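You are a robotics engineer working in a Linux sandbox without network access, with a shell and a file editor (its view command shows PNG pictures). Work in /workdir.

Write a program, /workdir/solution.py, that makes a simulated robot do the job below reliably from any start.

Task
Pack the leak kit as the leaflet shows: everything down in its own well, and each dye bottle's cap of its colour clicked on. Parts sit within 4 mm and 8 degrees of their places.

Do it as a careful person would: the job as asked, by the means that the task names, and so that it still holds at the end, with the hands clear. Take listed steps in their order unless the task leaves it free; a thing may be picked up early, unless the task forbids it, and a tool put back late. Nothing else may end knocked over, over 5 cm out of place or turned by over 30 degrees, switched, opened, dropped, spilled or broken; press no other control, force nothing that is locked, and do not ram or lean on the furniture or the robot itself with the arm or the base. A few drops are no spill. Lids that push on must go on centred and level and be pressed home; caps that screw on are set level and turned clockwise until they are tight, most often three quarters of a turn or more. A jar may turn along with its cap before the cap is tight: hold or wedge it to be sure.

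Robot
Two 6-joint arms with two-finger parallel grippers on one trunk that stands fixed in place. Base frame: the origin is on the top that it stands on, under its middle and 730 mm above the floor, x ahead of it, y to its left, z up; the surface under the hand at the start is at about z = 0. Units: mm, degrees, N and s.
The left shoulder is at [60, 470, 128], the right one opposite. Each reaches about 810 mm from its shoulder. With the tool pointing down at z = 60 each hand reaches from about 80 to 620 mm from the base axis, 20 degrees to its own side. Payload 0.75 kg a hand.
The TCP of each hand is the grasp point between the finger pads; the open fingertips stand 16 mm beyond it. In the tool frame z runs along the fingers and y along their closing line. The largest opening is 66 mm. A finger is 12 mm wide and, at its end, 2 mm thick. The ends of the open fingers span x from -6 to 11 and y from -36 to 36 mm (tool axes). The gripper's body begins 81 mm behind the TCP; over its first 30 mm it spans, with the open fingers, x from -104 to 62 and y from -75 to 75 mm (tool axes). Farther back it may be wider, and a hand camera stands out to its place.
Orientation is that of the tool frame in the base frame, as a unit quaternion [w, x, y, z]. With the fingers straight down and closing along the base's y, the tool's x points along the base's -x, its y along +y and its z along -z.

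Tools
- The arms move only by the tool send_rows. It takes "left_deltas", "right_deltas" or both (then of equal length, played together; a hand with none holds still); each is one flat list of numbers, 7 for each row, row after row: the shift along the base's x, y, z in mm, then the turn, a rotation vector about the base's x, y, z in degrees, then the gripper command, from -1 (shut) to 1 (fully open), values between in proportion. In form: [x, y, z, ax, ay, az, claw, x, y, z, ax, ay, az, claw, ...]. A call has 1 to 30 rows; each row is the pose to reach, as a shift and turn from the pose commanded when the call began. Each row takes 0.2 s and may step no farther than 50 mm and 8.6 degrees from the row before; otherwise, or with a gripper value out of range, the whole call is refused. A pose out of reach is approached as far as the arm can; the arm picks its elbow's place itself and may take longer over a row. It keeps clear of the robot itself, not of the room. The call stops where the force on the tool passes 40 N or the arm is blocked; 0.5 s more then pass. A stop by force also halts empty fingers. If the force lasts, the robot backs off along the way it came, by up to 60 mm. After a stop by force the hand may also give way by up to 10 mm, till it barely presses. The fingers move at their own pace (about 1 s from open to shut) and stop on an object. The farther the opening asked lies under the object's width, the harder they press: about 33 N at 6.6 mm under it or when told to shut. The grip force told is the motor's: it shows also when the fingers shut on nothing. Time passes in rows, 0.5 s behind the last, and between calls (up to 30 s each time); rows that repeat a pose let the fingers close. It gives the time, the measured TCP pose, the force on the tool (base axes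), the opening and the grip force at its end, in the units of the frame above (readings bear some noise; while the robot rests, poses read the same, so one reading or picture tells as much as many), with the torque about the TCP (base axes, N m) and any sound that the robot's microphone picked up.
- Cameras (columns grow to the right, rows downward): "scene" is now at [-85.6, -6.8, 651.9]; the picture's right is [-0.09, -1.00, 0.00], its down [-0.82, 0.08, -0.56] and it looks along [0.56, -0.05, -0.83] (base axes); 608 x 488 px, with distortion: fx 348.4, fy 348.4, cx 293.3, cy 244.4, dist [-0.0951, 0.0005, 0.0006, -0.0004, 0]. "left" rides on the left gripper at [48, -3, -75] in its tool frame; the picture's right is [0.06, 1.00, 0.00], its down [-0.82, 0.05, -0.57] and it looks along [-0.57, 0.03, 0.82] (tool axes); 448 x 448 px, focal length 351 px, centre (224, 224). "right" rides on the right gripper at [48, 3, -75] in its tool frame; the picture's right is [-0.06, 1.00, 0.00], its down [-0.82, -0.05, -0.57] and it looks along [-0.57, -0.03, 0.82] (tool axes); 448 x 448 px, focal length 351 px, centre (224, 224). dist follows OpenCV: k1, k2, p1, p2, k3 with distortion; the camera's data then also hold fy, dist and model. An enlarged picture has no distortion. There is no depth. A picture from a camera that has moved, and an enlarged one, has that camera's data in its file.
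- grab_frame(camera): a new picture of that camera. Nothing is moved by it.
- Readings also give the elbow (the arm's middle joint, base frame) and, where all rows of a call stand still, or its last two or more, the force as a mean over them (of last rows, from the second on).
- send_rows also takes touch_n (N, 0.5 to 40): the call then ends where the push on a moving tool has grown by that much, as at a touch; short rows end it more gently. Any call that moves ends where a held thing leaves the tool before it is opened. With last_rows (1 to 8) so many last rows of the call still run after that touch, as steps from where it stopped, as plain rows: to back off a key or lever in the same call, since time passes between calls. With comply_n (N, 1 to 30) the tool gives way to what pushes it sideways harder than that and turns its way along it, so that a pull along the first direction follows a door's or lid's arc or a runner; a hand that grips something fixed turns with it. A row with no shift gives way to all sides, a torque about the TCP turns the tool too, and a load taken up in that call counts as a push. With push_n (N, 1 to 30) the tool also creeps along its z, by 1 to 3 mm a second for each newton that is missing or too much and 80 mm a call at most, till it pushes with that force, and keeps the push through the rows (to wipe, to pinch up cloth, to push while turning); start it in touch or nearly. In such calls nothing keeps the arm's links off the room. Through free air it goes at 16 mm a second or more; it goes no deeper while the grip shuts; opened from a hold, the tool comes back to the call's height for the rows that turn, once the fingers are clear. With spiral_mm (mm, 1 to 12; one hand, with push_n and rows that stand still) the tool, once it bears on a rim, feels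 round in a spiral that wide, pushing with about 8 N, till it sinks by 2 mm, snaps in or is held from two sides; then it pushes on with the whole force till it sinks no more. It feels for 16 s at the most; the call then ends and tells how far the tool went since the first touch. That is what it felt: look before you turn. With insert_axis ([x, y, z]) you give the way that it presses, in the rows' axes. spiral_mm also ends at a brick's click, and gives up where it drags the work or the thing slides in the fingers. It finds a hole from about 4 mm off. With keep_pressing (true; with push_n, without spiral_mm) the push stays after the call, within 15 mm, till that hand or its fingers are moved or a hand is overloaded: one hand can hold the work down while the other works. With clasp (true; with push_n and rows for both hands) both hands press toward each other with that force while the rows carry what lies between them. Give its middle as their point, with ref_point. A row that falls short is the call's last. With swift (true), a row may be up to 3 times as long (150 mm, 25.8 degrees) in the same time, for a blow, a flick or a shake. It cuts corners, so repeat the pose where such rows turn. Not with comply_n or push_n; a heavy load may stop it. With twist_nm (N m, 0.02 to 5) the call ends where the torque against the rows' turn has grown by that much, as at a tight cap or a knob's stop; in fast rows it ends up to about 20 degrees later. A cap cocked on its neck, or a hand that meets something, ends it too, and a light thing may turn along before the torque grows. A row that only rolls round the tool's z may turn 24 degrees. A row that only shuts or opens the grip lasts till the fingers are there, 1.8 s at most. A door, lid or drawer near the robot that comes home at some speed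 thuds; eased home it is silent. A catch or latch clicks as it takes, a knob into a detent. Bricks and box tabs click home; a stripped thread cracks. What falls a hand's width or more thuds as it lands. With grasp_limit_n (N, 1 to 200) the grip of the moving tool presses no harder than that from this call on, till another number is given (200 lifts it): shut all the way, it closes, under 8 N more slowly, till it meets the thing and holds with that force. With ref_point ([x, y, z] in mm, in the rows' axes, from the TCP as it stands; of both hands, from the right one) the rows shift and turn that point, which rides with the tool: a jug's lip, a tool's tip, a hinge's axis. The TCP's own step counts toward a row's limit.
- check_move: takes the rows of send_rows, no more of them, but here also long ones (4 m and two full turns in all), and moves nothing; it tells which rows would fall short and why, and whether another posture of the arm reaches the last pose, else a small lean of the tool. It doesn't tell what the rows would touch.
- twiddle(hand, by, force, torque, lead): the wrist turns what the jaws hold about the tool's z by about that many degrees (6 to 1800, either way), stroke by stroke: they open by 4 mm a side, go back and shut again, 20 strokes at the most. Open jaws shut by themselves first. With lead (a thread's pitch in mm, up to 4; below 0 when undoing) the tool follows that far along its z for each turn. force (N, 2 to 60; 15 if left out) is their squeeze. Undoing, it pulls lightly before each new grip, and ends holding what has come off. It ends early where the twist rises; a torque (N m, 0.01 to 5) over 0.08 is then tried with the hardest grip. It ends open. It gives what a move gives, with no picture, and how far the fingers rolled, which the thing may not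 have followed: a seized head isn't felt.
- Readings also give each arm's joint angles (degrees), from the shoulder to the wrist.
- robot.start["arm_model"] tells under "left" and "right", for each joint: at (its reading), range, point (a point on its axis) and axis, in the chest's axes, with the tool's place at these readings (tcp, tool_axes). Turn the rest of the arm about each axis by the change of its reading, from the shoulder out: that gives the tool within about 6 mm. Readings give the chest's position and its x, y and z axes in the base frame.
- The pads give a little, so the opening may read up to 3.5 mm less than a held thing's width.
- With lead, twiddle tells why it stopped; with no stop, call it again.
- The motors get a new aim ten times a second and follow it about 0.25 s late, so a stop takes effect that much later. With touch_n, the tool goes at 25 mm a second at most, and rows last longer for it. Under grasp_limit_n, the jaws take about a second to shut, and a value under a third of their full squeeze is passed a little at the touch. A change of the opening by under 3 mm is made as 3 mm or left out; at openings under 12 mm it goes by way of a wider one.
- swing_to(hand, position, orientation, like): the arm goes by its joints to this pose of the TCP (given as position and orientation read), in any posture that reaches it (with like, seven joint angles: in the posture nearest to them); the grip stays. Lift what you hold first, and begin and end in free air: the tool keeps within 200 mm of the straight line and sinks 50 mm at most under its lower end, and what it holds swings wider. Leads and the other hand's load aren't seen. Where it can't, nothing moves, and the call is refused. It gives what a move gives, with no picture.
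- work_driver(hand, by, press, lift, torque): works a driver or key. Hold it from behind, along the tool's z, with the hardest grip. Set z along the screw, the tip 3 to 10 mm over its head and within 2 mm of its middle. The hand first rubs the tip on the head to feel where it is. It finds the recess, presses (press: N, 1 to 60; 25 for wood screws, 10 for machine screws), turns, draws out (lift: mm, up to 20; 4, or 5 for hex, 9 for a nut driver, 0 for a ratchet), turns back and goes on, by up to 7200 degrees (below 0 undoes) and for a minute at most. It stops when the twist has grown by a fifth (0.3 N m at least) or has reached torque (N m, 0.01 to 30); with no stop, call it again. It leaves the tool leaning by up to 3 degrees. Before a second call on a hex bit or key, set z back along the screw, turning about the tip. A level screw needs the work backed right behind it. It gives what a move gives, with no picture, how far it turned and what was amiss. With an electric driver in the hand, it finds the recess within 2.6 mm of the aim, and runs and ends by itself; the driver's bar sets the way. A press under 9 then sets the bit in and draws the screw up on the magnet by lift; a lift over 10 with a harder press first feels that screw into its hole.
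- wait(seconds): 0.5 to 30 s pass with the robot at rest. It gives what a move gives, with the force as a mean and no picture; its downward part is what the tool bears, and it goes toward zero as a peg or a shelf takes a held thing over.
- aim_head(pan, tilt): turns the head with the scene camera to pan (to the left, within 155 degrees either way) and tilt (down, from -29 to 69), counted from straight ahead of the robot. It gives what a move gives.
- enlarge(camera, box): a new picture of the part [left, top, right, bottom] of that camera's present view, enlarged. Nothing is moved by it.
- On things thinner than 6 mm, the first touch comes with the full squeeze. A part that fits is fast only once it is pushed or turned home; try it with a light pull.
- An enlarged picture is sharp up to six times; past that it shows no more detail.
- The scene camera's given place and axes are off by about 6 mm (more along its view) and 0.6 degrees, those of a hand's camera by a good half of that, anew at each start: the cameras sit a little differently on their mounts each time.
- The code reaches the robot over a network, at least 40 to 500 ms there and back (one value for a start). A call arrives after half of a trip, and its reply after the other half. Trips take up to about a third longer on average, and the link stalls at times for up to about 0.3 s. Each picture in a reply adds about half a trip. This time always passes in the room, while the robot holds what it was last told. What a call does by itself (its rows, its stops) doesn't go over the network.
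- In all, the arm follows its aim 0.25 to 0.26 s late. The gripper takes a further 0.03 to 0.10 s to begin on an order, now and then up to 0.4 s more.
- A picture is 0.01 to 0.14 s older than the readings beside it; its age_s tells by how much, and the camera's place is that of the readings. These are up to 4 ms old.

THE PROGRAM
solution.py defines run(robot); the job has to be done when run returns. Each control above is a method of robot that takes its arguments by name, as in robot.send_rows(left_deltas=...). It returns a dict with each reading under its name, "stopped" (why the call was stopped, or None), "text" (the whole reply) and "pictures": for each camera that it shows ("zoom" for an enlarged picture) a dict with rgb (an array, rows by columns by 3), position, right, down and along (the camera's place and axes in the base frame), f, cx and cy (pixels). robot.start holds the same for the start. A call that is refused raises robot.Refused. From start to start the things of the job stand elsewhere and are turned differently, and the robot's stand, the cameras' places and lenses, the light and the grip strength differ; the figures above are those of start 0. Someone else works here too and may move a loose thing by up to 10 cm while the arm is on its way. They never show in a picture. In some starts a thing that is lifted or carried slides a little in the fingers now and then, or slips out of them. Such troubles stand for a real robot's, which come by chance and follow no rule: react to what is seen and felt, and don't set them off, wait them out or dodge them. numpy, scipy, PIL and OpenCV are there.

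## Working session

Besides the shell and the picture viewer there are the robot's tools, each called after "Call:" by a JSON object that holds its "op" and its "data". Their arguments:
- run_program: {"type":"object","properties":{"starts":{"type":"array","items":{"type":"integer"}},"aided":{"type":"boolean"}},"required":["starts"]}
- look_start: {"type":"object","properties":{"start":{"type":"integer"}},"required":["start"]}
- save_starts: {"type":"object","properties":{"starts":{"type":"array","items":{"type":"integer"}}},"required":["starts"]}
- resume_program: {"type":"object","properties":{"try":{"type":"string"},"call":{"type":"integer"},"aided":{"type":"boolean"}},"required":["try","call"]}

Start 0 reads:
time_s: 0.0
left_position: [368.9, 245.1, 231.6]
left_orientation: [-0.003, 0.001, 1.0, 0.004]
left_contact_force: [-0.7, -1.3, 0.5]
left_torque: [0.02, 0.01, -0.02]
left_gripper_width: 66.0
left_grip_force: 0.1
left_joint angles: [36.1, 4.7, 0.0, 83.5, -0.1, 92.4, 36.0]
left_elbow: [128.1, 420.0, 422.0]
right_position: [349.8, -690.8, 217.5]
right_orientation: [-0.015, 0.0, 1.0, 0.011]
right_contact_force: [0.7, 0.7, -0.1]
right_torque: [-0.03, -0.02, 0.0]
right_gripper_width: 66.0
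right_grip_force: 0.0
right_joint angles: [-37.2, 2.4, 0.0, 89.2, 0.0, 90.6, -37.3]
right_elbow: [117.2, -514.1, 425.0]
chest position: [-0.1, 0.1, 128.0]
chest axes: [[1.0, -0.0004, 0.0], [0.0004, 1.0, 0.0], [0.0, 0.0, 1.0]]
head pan, tilt: [-5.3, 55.7]
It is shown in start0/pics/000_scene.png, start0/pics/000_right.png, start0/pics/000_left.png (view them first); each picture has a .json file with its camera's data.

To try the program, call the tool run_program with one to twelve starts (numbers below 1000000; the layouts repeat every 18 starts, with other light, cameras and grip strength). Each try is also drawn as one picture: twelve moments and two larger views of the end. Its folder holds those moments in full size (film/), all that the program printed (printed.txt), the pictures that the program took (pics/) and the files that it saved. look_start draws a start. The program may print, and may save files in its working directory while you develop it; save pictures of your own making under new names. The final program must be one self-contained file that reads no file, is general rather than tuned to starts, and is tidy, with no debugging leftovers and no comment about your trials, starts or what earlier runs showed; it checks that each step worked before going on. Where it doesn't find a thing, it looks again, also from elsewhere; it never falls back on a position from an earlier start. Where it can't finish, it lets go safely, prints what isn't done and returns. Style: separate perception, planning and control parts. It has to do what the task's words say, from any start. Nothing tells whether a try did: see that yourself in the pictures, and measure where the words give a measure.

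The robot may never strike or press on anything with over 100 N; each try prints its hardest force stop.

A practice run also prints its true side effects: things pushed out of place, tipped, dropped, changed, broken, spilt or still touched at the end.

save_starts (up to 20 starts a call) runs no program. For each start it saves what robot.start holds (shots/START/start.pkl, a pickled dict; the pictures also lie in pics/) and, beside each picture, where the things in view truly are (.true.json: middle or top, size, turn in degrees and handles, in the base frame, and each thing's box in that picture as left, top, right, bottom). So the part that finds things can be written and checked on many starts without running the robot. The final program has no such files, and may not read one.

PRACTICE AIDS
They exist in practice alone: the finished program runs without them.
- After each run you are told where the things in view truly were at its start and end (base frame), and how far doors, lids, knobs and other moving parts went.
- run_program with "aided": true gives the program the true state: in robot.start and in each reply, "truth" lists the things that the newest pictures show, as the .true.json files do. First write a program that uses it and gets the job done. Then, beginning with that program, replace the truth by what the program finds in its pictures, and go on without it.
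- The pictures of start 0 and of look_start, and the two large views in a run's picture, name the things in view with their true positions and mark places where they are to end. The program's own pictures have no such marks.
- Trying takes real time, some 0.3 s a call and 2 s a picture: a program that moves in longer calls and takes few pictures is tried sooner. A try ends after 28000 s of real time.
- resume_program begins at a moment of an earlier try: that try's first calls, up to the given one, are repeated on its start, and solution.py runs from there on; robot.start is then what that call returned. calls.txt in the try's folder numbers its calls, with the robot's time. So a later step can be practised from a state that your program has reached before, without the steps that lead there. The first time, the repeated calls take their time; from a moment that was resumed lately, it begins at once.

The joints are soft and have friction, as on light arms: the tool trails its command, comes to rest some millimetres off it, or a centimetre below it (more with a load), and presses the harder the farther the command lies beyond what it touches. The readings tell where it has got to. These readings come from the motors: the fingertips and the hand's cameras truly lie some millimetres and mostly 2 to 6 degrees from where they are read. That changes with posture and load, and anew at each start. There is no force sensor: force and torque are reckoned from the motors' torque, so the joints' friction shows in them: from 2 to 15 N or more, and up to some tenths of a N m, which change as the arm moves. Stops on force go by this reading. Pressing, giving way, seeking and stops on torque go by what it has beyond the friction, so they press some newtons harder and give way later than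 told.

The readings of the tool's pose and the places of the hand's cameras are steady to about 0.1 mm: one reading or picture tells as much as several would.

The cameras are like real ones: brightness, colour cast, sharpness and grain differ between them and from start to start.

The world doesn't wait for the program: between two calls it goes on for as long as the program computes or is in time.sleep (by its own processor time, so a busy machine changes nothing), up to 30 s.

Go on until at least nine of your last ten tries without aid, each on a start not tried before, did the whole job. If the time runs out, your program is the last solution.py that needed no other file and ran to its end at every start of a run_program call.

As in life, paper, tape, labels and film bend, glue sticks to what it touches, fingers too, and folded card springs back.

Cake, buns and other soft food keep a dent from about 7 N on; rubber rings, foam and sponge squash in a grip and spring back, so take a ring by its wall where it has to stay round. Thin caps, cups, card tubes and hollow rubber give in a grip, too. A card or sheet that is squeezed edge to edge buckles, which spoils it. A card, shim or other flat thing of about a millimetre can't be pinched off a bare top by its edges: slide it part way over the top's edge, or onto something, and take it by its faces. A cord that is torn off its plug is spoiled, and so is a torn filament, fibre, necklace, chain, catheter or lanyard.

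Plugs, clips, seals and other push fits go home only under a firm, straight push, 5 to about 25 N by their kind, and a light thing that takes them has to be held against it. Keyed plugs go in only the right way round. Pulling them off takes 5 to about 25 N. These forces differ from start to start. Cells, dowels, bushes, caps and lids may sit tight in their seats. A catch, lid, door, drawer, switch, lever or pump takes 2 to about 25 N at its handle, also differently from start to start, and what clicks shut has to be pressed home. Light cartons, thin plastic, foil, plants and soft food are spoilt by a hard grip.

```bash
cd /workdir; ls -laR . | head -50; for f in start0/pics/*.json; do echo $f; cat $f; echo; done; nproc; free -g; python3 -c "import cv2, scipy, numpy; print(cv2.__version__, scipy.__version__, numpy.__version__)"
```

```text
.:
total 16
drwxr-xr-x  4 agent agent 4096 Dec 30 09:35 .
drwxr-xr-x 22 root  root  4096 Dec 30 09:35 ..
drwxr-xr-x  2 agent agent 4096 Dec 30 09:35 pics
drwxr-xr-x  3 agent agent 4096 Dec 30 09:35 start0

./pics:
total 8
drwxr-xr-x 2 agent agent 4096 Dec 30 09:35 .
drwxr-xr-x 4 agent agent 4096 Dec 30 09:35 ..

./start0:
total 12
drwxr-xr-x 3 agent agent 4096 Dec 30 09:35 .
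drwxr-xr-x 4 agent agent 4096 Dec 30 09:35 ..
drwxr-xr-x 2 agent agent 4096 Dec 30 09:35 pics

./start0/pics:
total 928
drwxr-xr-x 2 agent agent   4096 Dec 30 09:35 .
drwxr-xr-x 3 agent agent   4096 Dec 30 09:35 ..
-rw-r--r-- 1 agent agent    193 Jan  1  1970 000_left.json
-rw-r--r-- 1 agent agent 298098 Jan  1  1970 000_left.png
-rw-r--r-- 1 agent agent    197 Jan  1  1970 000_right.json
-rw-r--r-- 1 agent agent 217319 Jan  1  1970 000_right.png
-rw-r--r-- 1 agent agent    272 Jan  1  1970 000_scene.json
-rw-r--r-- 1 agent agent 406562 Jan  1  1970 000_scene.png
start0/pics/000_left.json
{"position": [320.6, 242.3, 307.2], "right": [-0.058, 0.9983, 0.0076], "down": [0.8217, 0.0434, 0.5683], "along": [0.567, 0.0392, -0.8228], "f": 350.7, "cx": 224.0, "cy": 224.0, "age_s": 0.039}
start0/pics/000_right.json
{"position": [303.1, -689.2, 293.1], "right": [0.0615, 0.9979, 0.0201], "down": [0.8343, -0.0625, 0.5477], "along": [0.5478, -0.0168, -0.8365], "f": 350.7, "cx": 224.0, "cy": 224.0, "age_s": 0.039}
start0/pics/000_scene.json
{"position": [-85.6, -6.8, 651.9], "right": [-0.0922, -0.9957, 0.0], "down": [-0.8223, 0.0761, -0.564], "along": [0.5616, -0.052, -0.8258], "f": 348.4, "cx": 293.3, "cy": 244.4, "fy": 348.4, "dist": [-0.0951, 0.0005, 0.0006, -0.0004, 0], "model": "radial", "age_s": 0.033}
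2
               total        used        free      shared  buff/cache   available
Mem:               3           0           3           0           0           3
Swap:              0           0           0
4.12.0 1.16.1 2.3.5
```

View /workdir/start0/pics/000_scene.png

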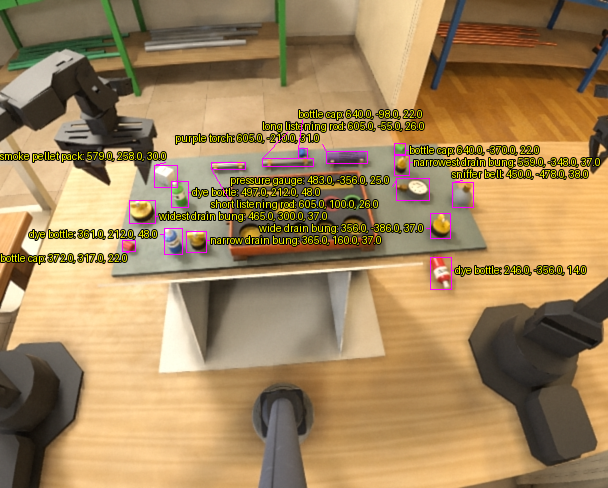

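View /workdir/start0/pics/000_right.png

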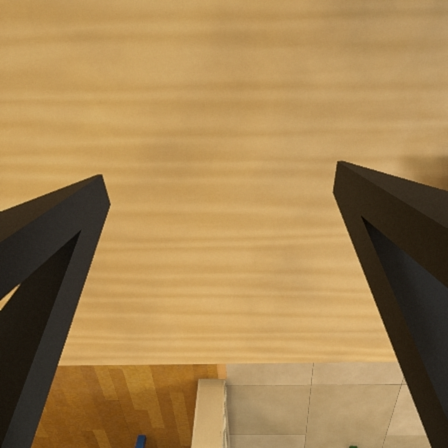

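View /workdir/start0/pics/000_left.png

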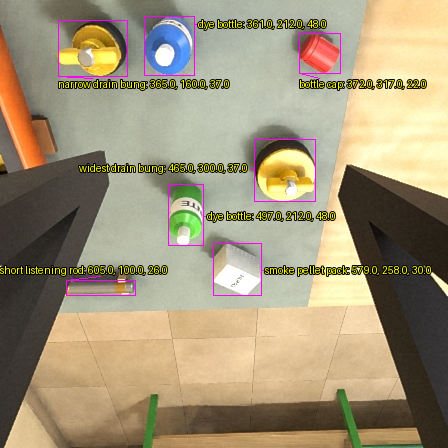

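Call:
{"op": "save_starts", "data": {"starts": [0,1,2,3,4,5,6,7,8,9,10,11,12,13,14,15,16,17]}}

```text
shots/0: start.pkl, pics/000_scene.true.json, pics/000_right.true.json, pics/000_left.true.json
shots/1: start.pkl, pics/000_scene.true.json, pics/000_right.true.json, pics/000_left.true.json
shots/2: start.pkl, pics/000_scene.true.json, pics/000_right.true.json, pics/000_left.true.json
shots/3: start.pkl, pics/000_scene.true.json, pics/000_right.true.json, pics/000_left.true.json
shots/4: start.pkl, pics/000_scene.true.json, pics/000_right.true.json, pics/000_left.true.json
shots/5: start.pkl, pics/000_scene.true.json, pics/000_right.true.json, pics/000_left.true.json
shots/6: start.pkl, pics/000_scene.true.json, pics/000_right.true.json, pics/000_left.true.json
shots/7: start.pkl, pics/000_scene.true.json, pics/000_right.true.json, pics/000_left.true.json
shots/8: start.pkl, pics/000_scene.true.json, pics/000_right.true.json, pics/000_left.true.json
shots/9: start.pkl, pics/000_scene.true.json, pics/000_right.true.json, pics/000_left.true.json
shots/10: start.pkl, pics/000_scene.true.json, pics/000_right.true.json, pics/000_left.true.json
shots/11: start.pkl, pics/000_scene.true.json, pics/000_right.true.json, pics/000_left.true.json
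shots/12: start.pkl, pics/000_scene.true.json, pics/000_right.true.json, pics/000_left.true.json
shots/13: start.pkl, pics/000_scene.true.json, pics/000_right.true.json, pics/000_left.true.json
shots/14: start.pkl, pics/000_scene.true.json, pics/000_right.true.json, pics/000_left.true.json
shots/15: start.pkl, pics/000_scene.true.json, pics/000_right.true.json, pics/000_left.true.json
shots/16: start.pkl, pics/000_scene.true.json, pics/000_right.true.json, pics/000_left.true.json
shots/17: start.pkl, pics/000_scene.true.json, pics/000_right.true.json, pics/000_left.true.json
```

Call:
{"op": "look_start", "data": {"start": 1}}

```text
time_s: 0.0
left_position: [301.1, 187.1, 303.1]
left_orientation: [-0.003, 0.002, 1.0, 0.004]
left_contact_force: [-0.4, -0.6, -0.8]
left_torque: [0.03, 0.03, 0.01]
left_gripper_width: 66.0
left_grip_force: 0.0
left_joint angles: [49.5, 4.9, 0.0, 69.5, 0.0, 106.3, 49.4]
left_elbow: [115.0, 404.9, 422.1]
right_position: [335.1, -115.1, 230.9]
right_orientation: [-0.003, 0.0, 1.0, -0.004]
right_contact_force: [0.6, 0.2, 0.8]
right_torque: [0.0, -0.01, -0.03]
right_gripper_width: 66.0
right_grip_force: 0.1
right_joint angles: [52.2, 18.9, 0.0, 63.7, 0.0, 98.0, 52.1]
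right_elbow: [153.9, -349.0, 391.9]
chest position: [0.1, -0.1, 128.2]
chest axes: [[1.0, -0.0004, 0.0], [0.0004, 1.0, 0.0], [0.0, 0.0, 1.0]]
head pan, tilt: [-6.9, 55.8]
pictures: runs/002_start1/pics/000_scene.png, runs/002_start1/pics/000_right.png, runs/002_start1/pics/000_left.png
```

```bash
cd /workdir; ls shots/0 shots/0/pics runs; cat shots/0/pics/000_scene.true.json; echo; python3 -c "
import pickle
s=pickle.load(open('shots/0/start.pkl','rb'))
for k,v in s.items():
    if k=='pictures':
        for c,p in v.items(): print(c,{a:(b if a!='rgb' else b.shape) for a,b in p.items()})
    else: print(k,':',v)
"
```

```text
runs:
002_start1

shots/0:
pics
start.pkl

shots/0/pics:
000_left.json
000_left.png
000_left.true.json
000_right.json
000_right.png
000_right.true.json
000_scene.json
000_scene.png
000_scene.true.json
{"time_s": 0.0, "things": [{"name": "widest drain bung", "centre": [465.0, 300.0, 37.0], "size": [52.0, 52.0, 50.0], "yaw": 90.0, "tilt": 0, "foot_top_z": [12.0, 62.0], "box": [129, 200, 155, 223]}, {"name": "wide drain bung", "centre": [356.0, -386.0, 37.0], "size": [42.0, 42.0, 50.0], "yaw": 14.0, "tilt": 0, "foot_top_z": [12.0, 62.0], "box": [430, 213, 450, 238]}, {"name": "narrow drain bung", "centre": [365.0, 160.0, 37.0], "size": [38.0, 34.0, 50.0], "yaw": 90.0, "tilt": 0, "foot_top_z": [12.0, 62.0], "box": [186, 231, 206, 252]}, {"name": "narrowest drain bung", "centre": [559.0, -348.0, 37.0], "size": [31.0, 27.0, 50.0], "yaw": -61.0, "tilt": 0, "foot_top_z": [12.0, 62.0], "box": [394, 155, 409, 175]}, {"name": "dye bottle", "centre": [497.0, 212.0, 48.0], "size": [28.0, 28.0, 72.0], "yaw": 125.0, "tilt": 0, "foot_top_z": [12.0, 84.0], "box": [171, 181, 188, 207]}, {"name": "dye bottle", "centre": [246.0, -356.0, 14.0], "size": [28.0, 28.0, 72.0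], "yaw": -87.0, "tilt": 90, "foot_top_z": [-3.0, 30.0], "box": [430, 257, 451, 289]}, {"name": "dye bottle", "centre": [361.0, 212.0, 48.0], "size": [28.0, 28.0, 72.0], "yaw": 21.0, "tilt": 0, "foot_top_z": [12.0, 84.0], "box": [164, 228, 182, 254]}, {"name": "sniffer bell", "centre": [450.0, -478.0, 38.0], "size": [46.0, 46.0, 52.0], "yaw": 150.0, "tilt": 0, "foot_top_z": [12.0, 64.0], "box": [452, 182, 473, 207]}, {"name": "pressure gauge", "centre": [483.0, -356.0, 25.0], "size": [76.0, 50.0, 25.0], "yaw": 70.0, "tilt": 0, "foot_top_z": [12.0, 37.0], "box": [396, 178, 429, 200]}, {"name": "smoke pellet pack", "centre": [579.0, 258.0, 30.0], "size": [28.0, 42.0, 36.0], "yaw": -33.0, "tilt": 0, "foot_top_z": [12.0, 48.0], "box": [154, 165, 177, 187]}, {"name": "purple torch", "centre": [605.0, -210.0, 31.0], "size": [104.0, 24.0, 24.0], "yaw": 90.0, "tilt": 3, "foot_top_z": [18.0, 44.0], "box": [326, 151, 367, 163]}, {"name": "long listening rod", "centre": [605.0, -55.0, 26.0], "size": [132.0, 14.0, 14.0], "yaw": 90.0, "tilt": 4, "foot_top_z": [18.0, 34.0], "box": [262, 158, 313, 166]}, {"name": "short listening rod", "centre": [605.0, 100.0, 26.0], "size": [88.0, 14.0, 14.0], "yaw": 90.0, "tilt": 4, "foot_top_z": [18.0, 34.0], "box": [211, 162, 245, 169]}, {"name": "bottle cap", "centre": [640.0, -370.0, 22.0], "size": [19.0, 19.0, 24.0], "yaw": 32.0, "tilt": 90, "foot_top_z": [12.0, 31.0], "box": [394, 143, 405, 154]}, {"name": "bottle cap", "centre": [372.0, 317.0, 22.0], "size": [19.0, 19.0, 24.0], "yaw": -115.0, "tilt": 90, "foot_top_z": [12.0, 31.0], "box": [122, 240, 135, 251]}, {"name": "bottle cap", "centre": [640.0, -98.0, 22.0], "size": [19.0, 19.0, 24.0], "yaw": -179.0, "tilt": 90, "foot_top_z": [12.0, 31.0], "box": [298, 148, 307, 158]}]}
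stopped : None
text : time_s: 0.0
left_position: [368.9, 245.1, 231.6]
left_orientation: [-0.003, 0.001, 1.0, 0.004]
left_contact_force: [-0.7, -1.3, 0.5]
left_torque: [0.02, 0.01, -0.02]
left_gripper_width: 66.0
left_grip_force: 0.1
left_joint angles: [36.1, 4.7, 0.0, 83.5, -0.1, 92.4, 36.0]
left_elbow: [128.1, 420.0, 422.0]
right_position: [349.8, -690.8, 217.5]
right_orientation: [-0.015, 0.0, 1.0, 0.011]
right_contact_force: [0.7, 0.7, -0.1]
right_torque: [-0.03, -0.02, 0.0]
right_gripper_width: 66.0
right_grip_force: 0.0
right_joint angles: [-37.2, 2.4, 0.0, 89.2, 0.0, 90.6, -37.3]
right_elbow: [117.2, -514.1, 425.0]
chest position: [-0.1, 0.1, 128.0]
chest axes: [[1.0, -0.0004, 0.0], [0.0004, 1.0, 0.0], [0.0, 0.0, 1.0]]
head pan, tilt: [-5.3, 55.7]
time_s : 0.0
left_position : [368.9, 245.1, 231.6]
left_orientation : [-0.003, 0.001, 1.0, 0.004]
left_contact_force : [-0.7, -1.3, 0.5]
left_torque : [0.02, 0.01, -0.02]
left_gripper_width : 66.0
left_grip_force : 0.1
left_joint angles : [36.1, 4.7, 0.0, 83.5, -0.1, 92.4, 36.0]
left_elbow : [128.1, 420.0, 422.0]
right_position : [349.8, -690.8, 217.5]
right_orientation : [-0.015, 0.0, 1.0, 0.011]
right_contact_force : [0.7, 0.7, -0.1]
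right_torque : [-0.03, -0.02, 0.0]
right_gripper_width : 66.0
right_grip_force : 0.0
right_joint angles : [-37.2, 2.4, 0.0, 89.2, 0.0, 90.6, -37.3]
right_elbow : [117.2, -514.1, 425.0]
chest position : [-0.1, 0.1, 128.0]
chest axes : [[1.0, -0.0004, 0.0], [0.0004, 1.0, 0.0], [0.0, 0.0, 1.0]]
head pan, tilt : [-5.3, 55.7]
scene {'position': array([-85.6,  -6.8, 651.9]), 'right': array([-0.0922, -0.9957,  0.    ]), 'down': array([-0.8223,  0.0761, -0.564 ]), 'along': array([ 0.5616, -0.052 , -0.8258]), 'f': 348.4, 'cx': 293.3, 'cy': 244.4, 'fy': 348.4, 'dist': array([-0.0951,  0.0005,  0.0006, -0.0004,  0.    ]), 'model': 'radial', 'age_s': 0.033, 'rgb': (488, 608, 3)}
right {'position': array([ 303.1, -689.2,  293.1]), 'right': array([0.0615, 0.9979, 0.0201]), 'down': array([ 0.8343, -0.0625,  0.5477]), 'along': array([ 0.5478, -0.0168, -0.8365]), 'f': 350.7, 'cx': 224.0, 'cy': 224.0, 'age_s': 0.039, 'rgb': (448, 448, 3)}
left {'position': array([320.6, 242.3, 307.2]), 'right': array([-0.058 ,  0.9983,  0.0076]), 'down': array([0.8217, 0.0434, 0.5683]), 'along': array([ 0.567 ,  0.0392, -0.8228]), 'f': 350.7, 'cx': 224.0, 'cy': 224.0, 'age_s': 0.039, 'rgb': (448, 448, 3)}
arm_model : {'left': {'at': [36.08, 4.73, 0.0, 83.49, -0.07, 92.4, 35.97], 'range': [[-175.0, 175.0], [-104.0, 70.0], [0.0, 0.0], [2.0, 178.0], [-175.0, 175.0], [-105.0, 126.0], [-175.0, 175.0]], 'point': [[60.0, 470.0, -48.0], [60.0, 470.0, 0.0], [60.0, 470.0, 0.0], [128.0, 420.5, 294.1], [289.5, 302.8, 300.3], [370.3, 243.9, 303.4], [369.5, 244.7, 198.6]], 'axis': [[0.0, 0.0, -1.0], [0.5889, 0.8082, 0.0], [0.0, 0.0, 0.0], [0.5889, 0.8082, 0.0], [-0.8078, 0.5886, -0.0309], [0.5888, 0.8083, 0.0013], [0.0081, -0.0075, 0.9999]], 'slides': [False, False, False, False, False, False, False], 'tcp': [368.8, 245.4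, 103.6], 'tool_axes': [[-1.0, 0.001, 0.0073], [0.0011, 1.0, 0.0075], [-0.0073, 0.0075, -0.9999]]}, 'right': {'at': [-37.24, 2.38, 0.0, 89.17, -0.05, 90.64, -37.26], 'range': [[-175.0, 175.0], [-104.0, 70.0], [0.0, 0.0], [2.0, 178.0], [-175.0, 175.0], [-105.0, 126.0], [-175.0, 175.0]], 'point': [[60.0, -470.0, -48.0], [60.0, -470.0, 0.0], [60.0, -470.0, 0.0], [117.3, -513.5, 297.3], [276.4, -634.5, 291.9], [356.0, -695.0, 289.2], [352.8, -692.7, 184.5]], 'axis': [[0.0, 0.0, 1.0], [0.6051, 0.7961, 0.0], [0.0, 0.0, 0.0], [0.6051, 0.7961, 0.0], [0.7958, -0.6049, -0.027], [0.6051, 0.7961, -0.0008], [-0.031, 0.0225, -0.9993]], 'slides': [False, False, False, False, False, False, False], 'tcp': [349.9, -690.5, 89.6], 'tool_axes': [[-0.9995, 0.0, 0.0302], [0.0007, 0.9997, 0.0225], [-0.0302, 0.0225, -0.9993]]}}
```

View /workdir/runs/002_start1/pics/000_scene.png

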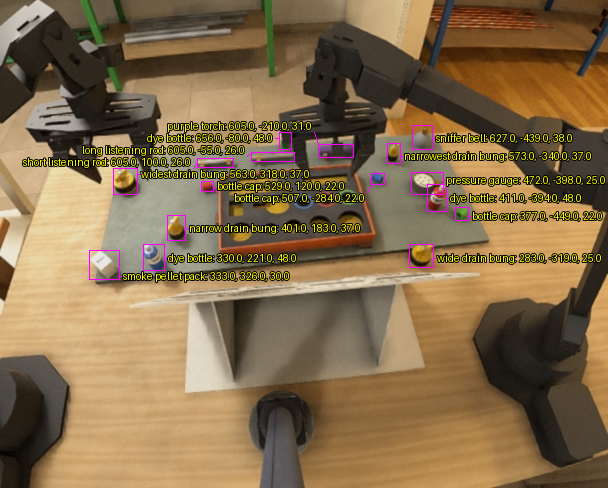

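```bash
cd /workdir; mkdir -p tmp; python3 -c "
import json,glob
for s in range(18):
    print('--- start',s)
    seen={}
    for c in ['scene','left','right']:
        for t in json.load(open(f'shots/{s}/pics/000_{c}.true.json'))['things']:
            seen[(t['name'],tuple(t['centre']))]=t
    for t in sorted(seen.values(),key=lambda t:t['name']):
        print('  ',t['name'],t['centre'],t['size'],t['yaw'],t['tilt'],t['foot_top_z'],{k:v for k,v in t.items() if k not in('name','centre','size','yaw','tilt','foot_top_z','box')} or '')
" | head -150
python3 -c "
import cv2,numpy as np
ims=[cv2.imread(f'shots/{s}/pics/000_scene.png')[100:330,70:540] for s in range(18)]
ims=[cv2.resize(i,None,fx=1.4,fy=1.4,interpolation=cv2.INTER_CUBIC) for i in ims]
for k in range(3):
    g=np.vstack([np.hstack(ims[k*6+r*2:k*6+r*2+2]) for r in range(3)])
    cv2.imwrite(f'tmp/m{k}.png',g)
"
```

```text
--- start 0
   bottle cap [640.0, -370.0, 22.0] [19.0, 19.0, 24.0] 32.0 90 [12.0, 31.0] 
   bottle cap [372.0, 317.0, 22.0] [19.0, 19.0, 24.0] -115.0 90 [12.0, 31.0] 
   bottle cap [640.0, -98.0, 22.0] [19.0, 19.0, 24.0] -179.0 90 [12.0, 31.0] 
   dye bottle [497.0, 212.0, 48.0] [28.0, 28.0, 72.0] 125.0 0 [12.0, 84.0] 
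   dye bottle [246.0, -356.0, 14.0] [28.0, 28.0, 72.0] -87.0 90 [-3.0, 30.0] 
   dye bottle [361.0, 212.0, 48.0] [28.0, 28.0, 72.0] 21.0 0 [12.0, 84.0] 
   long listening rod [605.0, -55.0, 26.0] [132.0, 14.0, 14.0] 90.0 4 [18.0, 34.0] 
   narrow drain bung [365.0, 160.0, 37.0] [38.0, 34.0, 50.0] 90.0 0 [12.0, 62.0] 
   narrowest drain bung [559.0, -348.0, 37.0] [31.0, 27.0, 50.0] -61.0 0 [12.0, 62.0] 
   pressure gauge [483.0, -356.0, 25.0] [76.0, 50.0, 25.0] 70.0 0 [12.0, 37.0] 
   purple torch [605.0, -210.0, 31.0] [104.0, 24.0, 24.0] 90.0 3 [18.0, 44.0] 
   short listening rod [605.0, 100.0, 26.0] [88.0, 14.0, 14.0] 90.0 4 [18.0, 34.0] 
   smoke pellet pack [579.0, 258.0, 30.0] [28.0, 42.0, 36.0] -33.0 0 [12.0, 48.0] 
   sniffer bell [450.0, -478.0, 38.0] [46.0, 46.0, 52.0] 150.0 0 [12.0, 64.0] 
   wide drain bung [356.0, -386.0, 37.0] [42.0, 42.0, 50.0] 14.0 0 [12.0, 62.0] 
   widest drain bung [465.0, 300.0, 37.0] [52.0, 52.0, 50.0] 90.0 0 [12.0, 62.0] 
--- start 1
   bottle cap [377.0, -449.0, 22.0] [19.0, 19.0, 24.0] -53.0 90 [12.0, 31.0] 
   bottle cap [529.0, 120.0, 22.0] [19.0, 19.0, 24.0] -74.0 90 [12.0, 31.0] 
   bottle cap [507.0, -284.0, 22.0] [19.0, 19.0, 24.0] 41.0 90 [12.0, 31.0] 
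   dye bottle [656.0, -80.0, 48.0] [28.0, 28.0, 72.0] -163.0 0 [12.0, 84.0] 
   dye bottle [411.0, -394.0, 48.0] [28.0, 28.0, 72.0] -19.0 0 [12.0, 84.0] 
   dye bottle [330.0, 221.0, 48.0] [28.0, 28.0, 72.0] -108.0 0 [12.0, 84.0] 
   long listening rod [605.0, -55.0, 26.0] [132.0, 14.0, 14.0] 90.0 4 [18.0, 34.0] 
   narrow drain bung [401.0, 183.0, 37.0] [38.0, 34.0, 50.0] 153.0 0 [12.0, 62.0] 
   narrowest drain bung [573.0, -340.0, 37.0] [31.0, 27.0, 50.0] -55.0 0 [12.0, 62.0] 
   pressure gauge [472.0, -398.0, 25.0] [76.0, 50.0, 25.0] -97.0 0 [12.0, 37.0] 
   purple torch [605.0, -210.0, 31.0] [104.0, 24.0, 24.0] 90.0 3 [18.0, 44.0] 
   short listening rod [605.0, 100.0, 26.0] [88.0, 14.0, 14.0] 90.0 4 [18.0, 34.0] 
   smoke pellet pack [333.0, 326.0, 30.0] [28.0, 42.0, 36.0] 135.0 0 [12.0, 48.0] 
   sniffer bell [627.0, -439.0, 38.0] [46.0, 46.0, 52.0] -36.0 0 [12.0, 64.0] 
   wide drain bung [283.0, -319.0, 25.0] [42.0, 42.0, 50.0] -75.0 0 [0.0, 50.0] 
   widest drain bung [563.0, 318.0, 37.0] [52.0, 52.0, 50.0] 150.0 0 [12.0, 62.0] 
--- start 2
   bottle cap [611.0, -302.0, 22.0] [19.0, 19.0, 24.0] 107.0 90 [12.0, 31.0] 
   bottle cap [522.0, 215.0, 22.0] [19.0, 19.0, 24.0] -144.0 90 [12.0, 31.0] 
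   bottle cap [506.0, -266.0, 22.0] [19.0, 19.0, 24.0] -109.0 90 [12.0, 31.0] 
   dye bottle [455.0, 210.0, 48.0] [28.0, 28.0, 72.0] 90.0 0 [12.0, 84.0] 
   dye bottle [361.0, -255.0, 48.0] [28.0, 28.0, 72.0] -46.0 0 [12.0, 84.0] 
   dye bottle [329.0, 286.0, 48.0] [28.0, 28.0, 72.0] 14.0 0 [12.0, 84.0] 
   long listening rod [605.0, -5.0, 26.0] [132.0, 14.0, 14.0] 90.0 4 [18.0, 34.0] 
   narrow drain bung [336.0, 200.0, 37.0] [38.0, 34.0, 50.0] 14.0 0 [12.0, 62.0] 
   narrowest drain bung [659.0, -294.0, 37.0] [31.0, 27.0, 50.0] -111.0 0 [12.0, 62.0] 
   pressure gauge [467.0, -320.0, 25.0] [76.0, 50.0, 25.0] 0.0 0 [12.0, 37.0] 
   purple torch [605.0, -160.0, 31.0] [104.0, 24.0, 24.0] 90.0 3 [18.0, 44.0] 
   short listening rod [605.0, 150.0, 26.0] [88.0, 14.0, 14.0] 90.0 4 [18.0, 34.0] 
   smoke pellet pack [591.0, 247.0, 30.0] [28.0, 42.0, 36.0] 19.0 0 [12.0, 48.0] 
   sniffer bell [611.0, -405.0, 38.0] [46.0, 46.0, 52.0] 115.0 0 [12.0, 64.0] 
   wide drain bung [283.0, -290.0, 25.0] [42.0, 42.0, 50.0] -14.0 0 [0.0, 50.0] 
   widest drain bung [485.0, 325.0, 37.0] [52.0, 52.0, 50.0] 102.0 0 [12.0, 62.0] 
--- start 3
   bottle cap [503.0, -228.0, 22.0] [19.0, 19.0, 24.0] 85.0 90 [12.0, 31.0] 
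   bottle cap [489.0, 398.0, 22.0] [19.0, 19.0, 24.0] 111.0 90 [12.0, 31.0] 
   bottle cap [611.0, -1.0, 22.0] [19.0, 19.0, 24.0] -77.0 90 [12.0, 31.0] 
   dye bottle [672.0, 397.0, 48.0] [28.0, 28.0, 72.0] -111.0 0 [12.0, 84.0] 
   dye bottle [441.0, -224.0, 48.0] [28.0, 28.0, 72.0] -152.0 0 [12.0, 84.0] 
   dye bottle [316.0, 346.0, 36.0] [28.0, 28.0, 72.0] 33.0 0 [0.0, 72.0] 
   leaflet [201.0, 69.0, 133.0] [420.0, 193.0, 265.0] 93.0 0 [0.0, 265.0] 
   long listening rod [655.0, 95.0, 26.0] [132.0, 14.0, 14.0] 90.0 4 [18.0, 34.0] 
   narrow drain bung [466.0, 329.0, 37.0] [38.0, 34.0, 50.0] 15.0 0 [12.0, 62.0] 
   narrowest drain bung [405.0, -328.0, 37.0] [31.0, 27.0, 50.0] 12.0 0 [12.0, 62.0] 
   pressure gauge [597.0, -228.0, 25.0] [76.0, 50.0, 25.0] -4.0 0 [12.0, 37.0] 
   purple torch [655.0, -60.0, 31.0] [104.0, 24.0, 24.0] 90.0 3 [18.0, 44.0] 
   short listening rod [656.0, 250.0, 26.0] [88.0, 14.0, 14.0] 90.0 4 [18.0, 34.0] 
   smoke pellet pack [576.0, 393.0, 30.0] [28.0, 42.0, 36.0] 174.0 0 [12.0, 48.0] 
   wide drain bung [415.0, -150.0, 37.0] [42.0, 42.0, 50.0] 90.0 0 [12.0, 62.0] 
   widest drain bung [579.0, 315.0, 37.0] [52.0, 52.0, 50.0] 154.0 0 [12.0, 62.0] 
--- start 4
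   bottle cap [690.0, -87.0, 22.0] [19.0, 19.0, 24.0] 33.0 90 [10.0, 33.0] 
   bottle cap [712.0, 193.0, 21.0] [19.0, 19.0, 24.0] 156.0 89 [10.0, 33.0] 
   bottle cap [493.0, -346.0, 22.0] [19.0, 19.0, 24.0] -20.0 90 [11.0, 32.0] 
   dye bottle [383.0, 329.0, 48.0] [28.0, 28.0, 72.0] 54.0 0 [12.0, 84.0] 
   dye bottle [307.0, -331.0, 14.0] [28.0, 28.0, 72.0] 102.0 90 [-3.0, 30.0] 
   dye bottle [334.0, 177.0, 36.0] [28.0, 28.0, 72.0] 136.0 0 [0.0, 72.0] 
   long listening rod [655.0, -55.0, 26.0] [132.0, 14.0, 14.0] 90.0 5 [18.0, 34.0] 
   narrow drain bung [475.0, 235.0, 37.0] [38.0, 34.0, 50.0] -96.0 0 [12.0, 62.0] 
   narrowest drain bung [582.0, -474.0, 37.0] [31.0, 27.0, 50.0] 55.0 0 [12.0, 62.0] 
   pressure gauge [667.0, -471.0, 25.0] [76.0, 50.0, 25.0] 151.0 0 [12.0, 37.0] 
   purple torch [655.0, -210.0, 31.0] [104.0, 24.0, 24.0] 90.0 3 [18.0, 44.0] 
   short listening rod [655.0, 100.0, 26.0] [88.0, 14.0, 14.0] 90.0 5 [18.0, 34.0] 
   smoke pellet pack [628.0, 308.0, 30.0] [28.0, 42.0, 36.0] 41.0 0 [12.0, 48.0] 
   sniffer bell [573.0, -354.0, 38.0] [46.0, 46.0, 52.0] 142.0 0 [12.0, 64.0] 
   wide drain bung [429.0, -282.0, 37.0] [42.0, 42.0, 50.0] 95.0 0 [12.0, 62.0] 
   widest drain bung [484.0, 331.0, 37.0] [52.0, 52.0, 50.0] -87.0 0 [12.0, 62.0] 
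--- start 5
   bottle cap [565.0, -337.0, 22.0] [19.0, 19.0, 24.0] -100.0 90 [12.0, 31.0] 
   bottle cap [582.0, 211.0, 22.0] [19.0, 19.0, 24.0] -46.0 90 [12.0, 31.0] 
   bottle cap [545.0, -254.0, 22.0] [19.0, 19.0, 24.0] -110.0 90 [12.0, 31.0] 
   dye bottle [643.0, 312.0, 48.0] [28.0, 28.0, 72.0] 3.0 0 [12.0, 84.0] 
   dye bottle [329.0, -320.0, 36.0] [28.0, 28.0, 72.0] 74.0 0 [0.0, 72.0] 
   dye bottle [379.0, 277.0, 48.0] [28.0, 28.0, 72.0] 10.0 0 [12.0, 84.0] 
   long listening rod [655.0, -5.0, 26.0] [132.0, 14.0, 14.0] 90.0 4 [18.0, 34.0] 
   narrow drain bung [482.0, 262.0, 37.0] [38.0, 34.0, 50.0] -62.0 0 [12.0, 62.0] 
   narrowest drain bung [603.0, -432.0, 37.0] [31.0, 27.0, 50.0] -175.0 0 [12.0, 62.0] 
   pressure gauge [488.0, -412.0, 25.0] [76.0, 50.0, 25.0] 41.0 0 [12.0, 37.0] 
   purple torch [655.0, -160.0, 31.0] [104.0, 24.0, 24.0] 90.0 3 [18.0, 44.0] 
   short listening rod [655.0, 150.0, 26.0] [88.0, 14.0, 14.0] 90.0 4 [18.0, 34.0] 
   smoke pellet pack [451.0, 382.0, 30.0] [28.0, 42.0, 36.0] 45.0 0 [12.0, 48.0] 
   sniffer bell [703.0, -374.0, 38.0] [46.0, 46.0, 52.0] -140.0 0 [12.0, 64.0] 
   wide drain bung [426.0, -314.0, 37.0] [42.0, 42.0, 50.0] -119.0 0 [12.0, 62.0] 
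   widest drain bung [525.0, 381.0, 37.0] [52.0, 52.0, 50.0] 117.0 0 [12.0, 62.0] 
--- start 6
   bottle cap [614.0, -355.0, 22.0] [19.0, 19.0, 24.0] 66.0 90 [12.0, 31.0] 
   bottle cap [612.0, 351.0, 22.0] [19.0, 19.0, 24.0] 175.0 90 [12.0, 31.0] 
   bottle cap [619.0, -207.0, 22.0] [19.0, 19.0, 24.0] -104.0 90 [12.0, 31.0] 
   dye bottle [645.0, 399.0, 48.0] [28.0, 28.0, 72.0] -81.0 0 [12.0, 84.0] 
   dye bottle [395.0, -183.0, 48.0] [28.0, 28.0, 72.0] -91.0 0 [12.0, 84.0] 
   dye bottle [385.0, 332.0, 48.0] [28.0, 28.0, 72.0] -137.0 0 [12.0, 84.0] 
   long listening rod [605.0, 45.0, 26.0] [132.0, 14.0, 14.0] 90.0 4 [18.0, 34.0] 
   narrow drain bung [278.0, 337.0, 25.0] [38.0, 34.0, 50.0] -156.0 0 [0.0, 50.0] 
   narrowest drain bung [448.0, -355.0, 37.0] [31.0, 27.0, 50.0] 101.0 0 [12.0, 62.0] 
   pressure gauge [548.0, -273.0, 25.0] [76.0, 50.0, 25.0] 16.0 0 [12.0, 37.0] 
   purple torch [605.0, -110.0, 31.0] [104.0, 24.0, 24.0] 90.0 3 [18.0, 44.0] 
   short listening rod [606.0, 200.0, 26.0] [88.0, 14.0, 14.0] 90.0 4 [18.0, 34.0] 
   smoke pellet pack [474.0, 368.0, 30.0] [28.0, 42.0, 36.0] -61.0 0 [12.0, 48.0] 
   sniffer bell [366.0, -368.0, 38.0] [46.0, 46.0, 52.0] -17.0 0 [12.0, 64.0] 
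   wide drain bung [283.0, -246.0, 25.0] [42.0, 42.0, 50.0] 160.0 0 [0.0, 50.0] 
   widest drain bung [547.0, 277.0, 37.0] [52.0, 52.0, 50.0] -162.0 0 [12.0, 62.0] 
--- start 7
   bottle cap [638.0, -314.0, 22.0] [19.0, 19.0, 24.0] 159.0 90 [12.0, 31.0] 
   bottle cap [650.0, 347.0, 22.0] [19.0, 19.0, 24.0] 119.0 90 [12.0, 31.0] 
   bottle cap [391.0, -301.0, 22.0] [19.0, 19.0, 24.0] -164.0 90 [12.0, 31.0] 
   dye bottle [465.0, 386.0, 48.0] [28.0, 28.0, 72.0] 21.0 0 [12.0, 84.0] 
   dye bottle [364.0, -115.0, 48.0] [28.0, 28.0, 72.0] 46.0 0 [12.0, 84.0] 
   dye bottle [422.0, 281.0, 48.0] [28.0, 28.0, 72.0] 124.0 0 [12.0, 84.0] 
   long listening rod [605.0, 95.0, 26.0] [132.0, 14.0, 14.0] 90.0 4 [18.0, 34.0] 
   narrow drain bung [309.0, 353.0, 37.0] [38.0, 34.0, 50.0] 11.0 0 [12.0, 62.0] 
   narrowest drain bung [595.0, -172.0, 37.0] [31.0, 27.0, 50.0] 7.0 0 [12.0, 62.0] 
   pressure gauge [545.0, -312.0, 25.0] [76.0, 50.0, 25.0] 175.0 0 [12.0, 37.0] 
   purple torch [605.0, -60.0, 31.0] [104.0, 24.0, 24.0] 90.0 3 [18.0, 44.0] 
   short listening rod [606.0, 250.0, 26.0] [88.0, 14.0, 14.0] 90.0 4 [18.0, 34.0] 
   smoke pellet pack [492.0, 471.0, 30.0] [28.0, 42.0, 36.0] -6.0 0 [12.0, 48.0] 
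   sniffer bell [323.0, -294.0, 38.0] [46.0, 46.0, 52.0] -24.0 0 [12.0, 64.0] 
   wide drain bung [282.0, -174.0, 28.0] [42.0, 42.0, 50.0] 146.0 11 [-2.0, 58.0] 
   widest drain bung [638.0, 416.0, 37.0] [52.0, 52.0, 50.0] -55.0 0 [12.0, 62.0] 
--- start 8
   bottle cap [577.0, -238.0, 22.0] [19.0, 19.0, 24.0] -92.0 90 [12.0, 31.0] 
   bottle cap [552.0, 176.0, 22.0] [19.0, 19.0, 24.0] -179.0 90 [12.0, 31.0] 
   bottle cap [551.0, -291.0, 22.0] [19.0, 19.0, 24.0] 28.0 90 [12.0, 31.0] 
   dye bottle [547.0, 219.0, 48.0] [28.0, 28.0, 72.0] 112.0 0 [12.0, 84.0] 
   dye bottle [339.0, -291.0, 48.0] [28.0, 28.0, 72.0] 45.0 0 [12.0, 84.0] 
   dye bottle [275.0, 226.0, 36.0] [28.0, 28.0, 72.0] -124.0 0 [0.0, 72.0] 
   long listening rod [605.0, -5.0, 26.0] [132.0, 14.0, 14.0] 90.0 4 [18.0, 34.0] 
   narrow drain bung [397.0, 179.0, 37.0] [38.0, 34.0, 50.0] 108.0 0 [12.0, 62.0] 
   narrowest drain bung [575.0, -427.0, 37.0] [31.0, 27.0, 50.0] 25.0 0 [12.0, 62.0] 
   pressure gauge [467.0, -320.0, 25.0] [76.0, 50.0, 25.0] 0.0 0 [12.0, 37.0] 
   purple torch [605.0, -160.0, 31.0] [104.0, 24.0, 24.0] 90.0 3 [18.0, 44.0] 
   short listening rod [605.0, 150.0, 26.0] [88.0, 14.0, 14.0] 90.0 4 [18.0, 34.0] 
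   smoke pellet pack [568.0, 373.0, 30.0] [28.0, 42.0, 36.0] -21.0 0 [12.0, 48.0] Exception ignored on flushing sys.stdout:
BrokenPipeError: [Errno 32] Broken pipe
```

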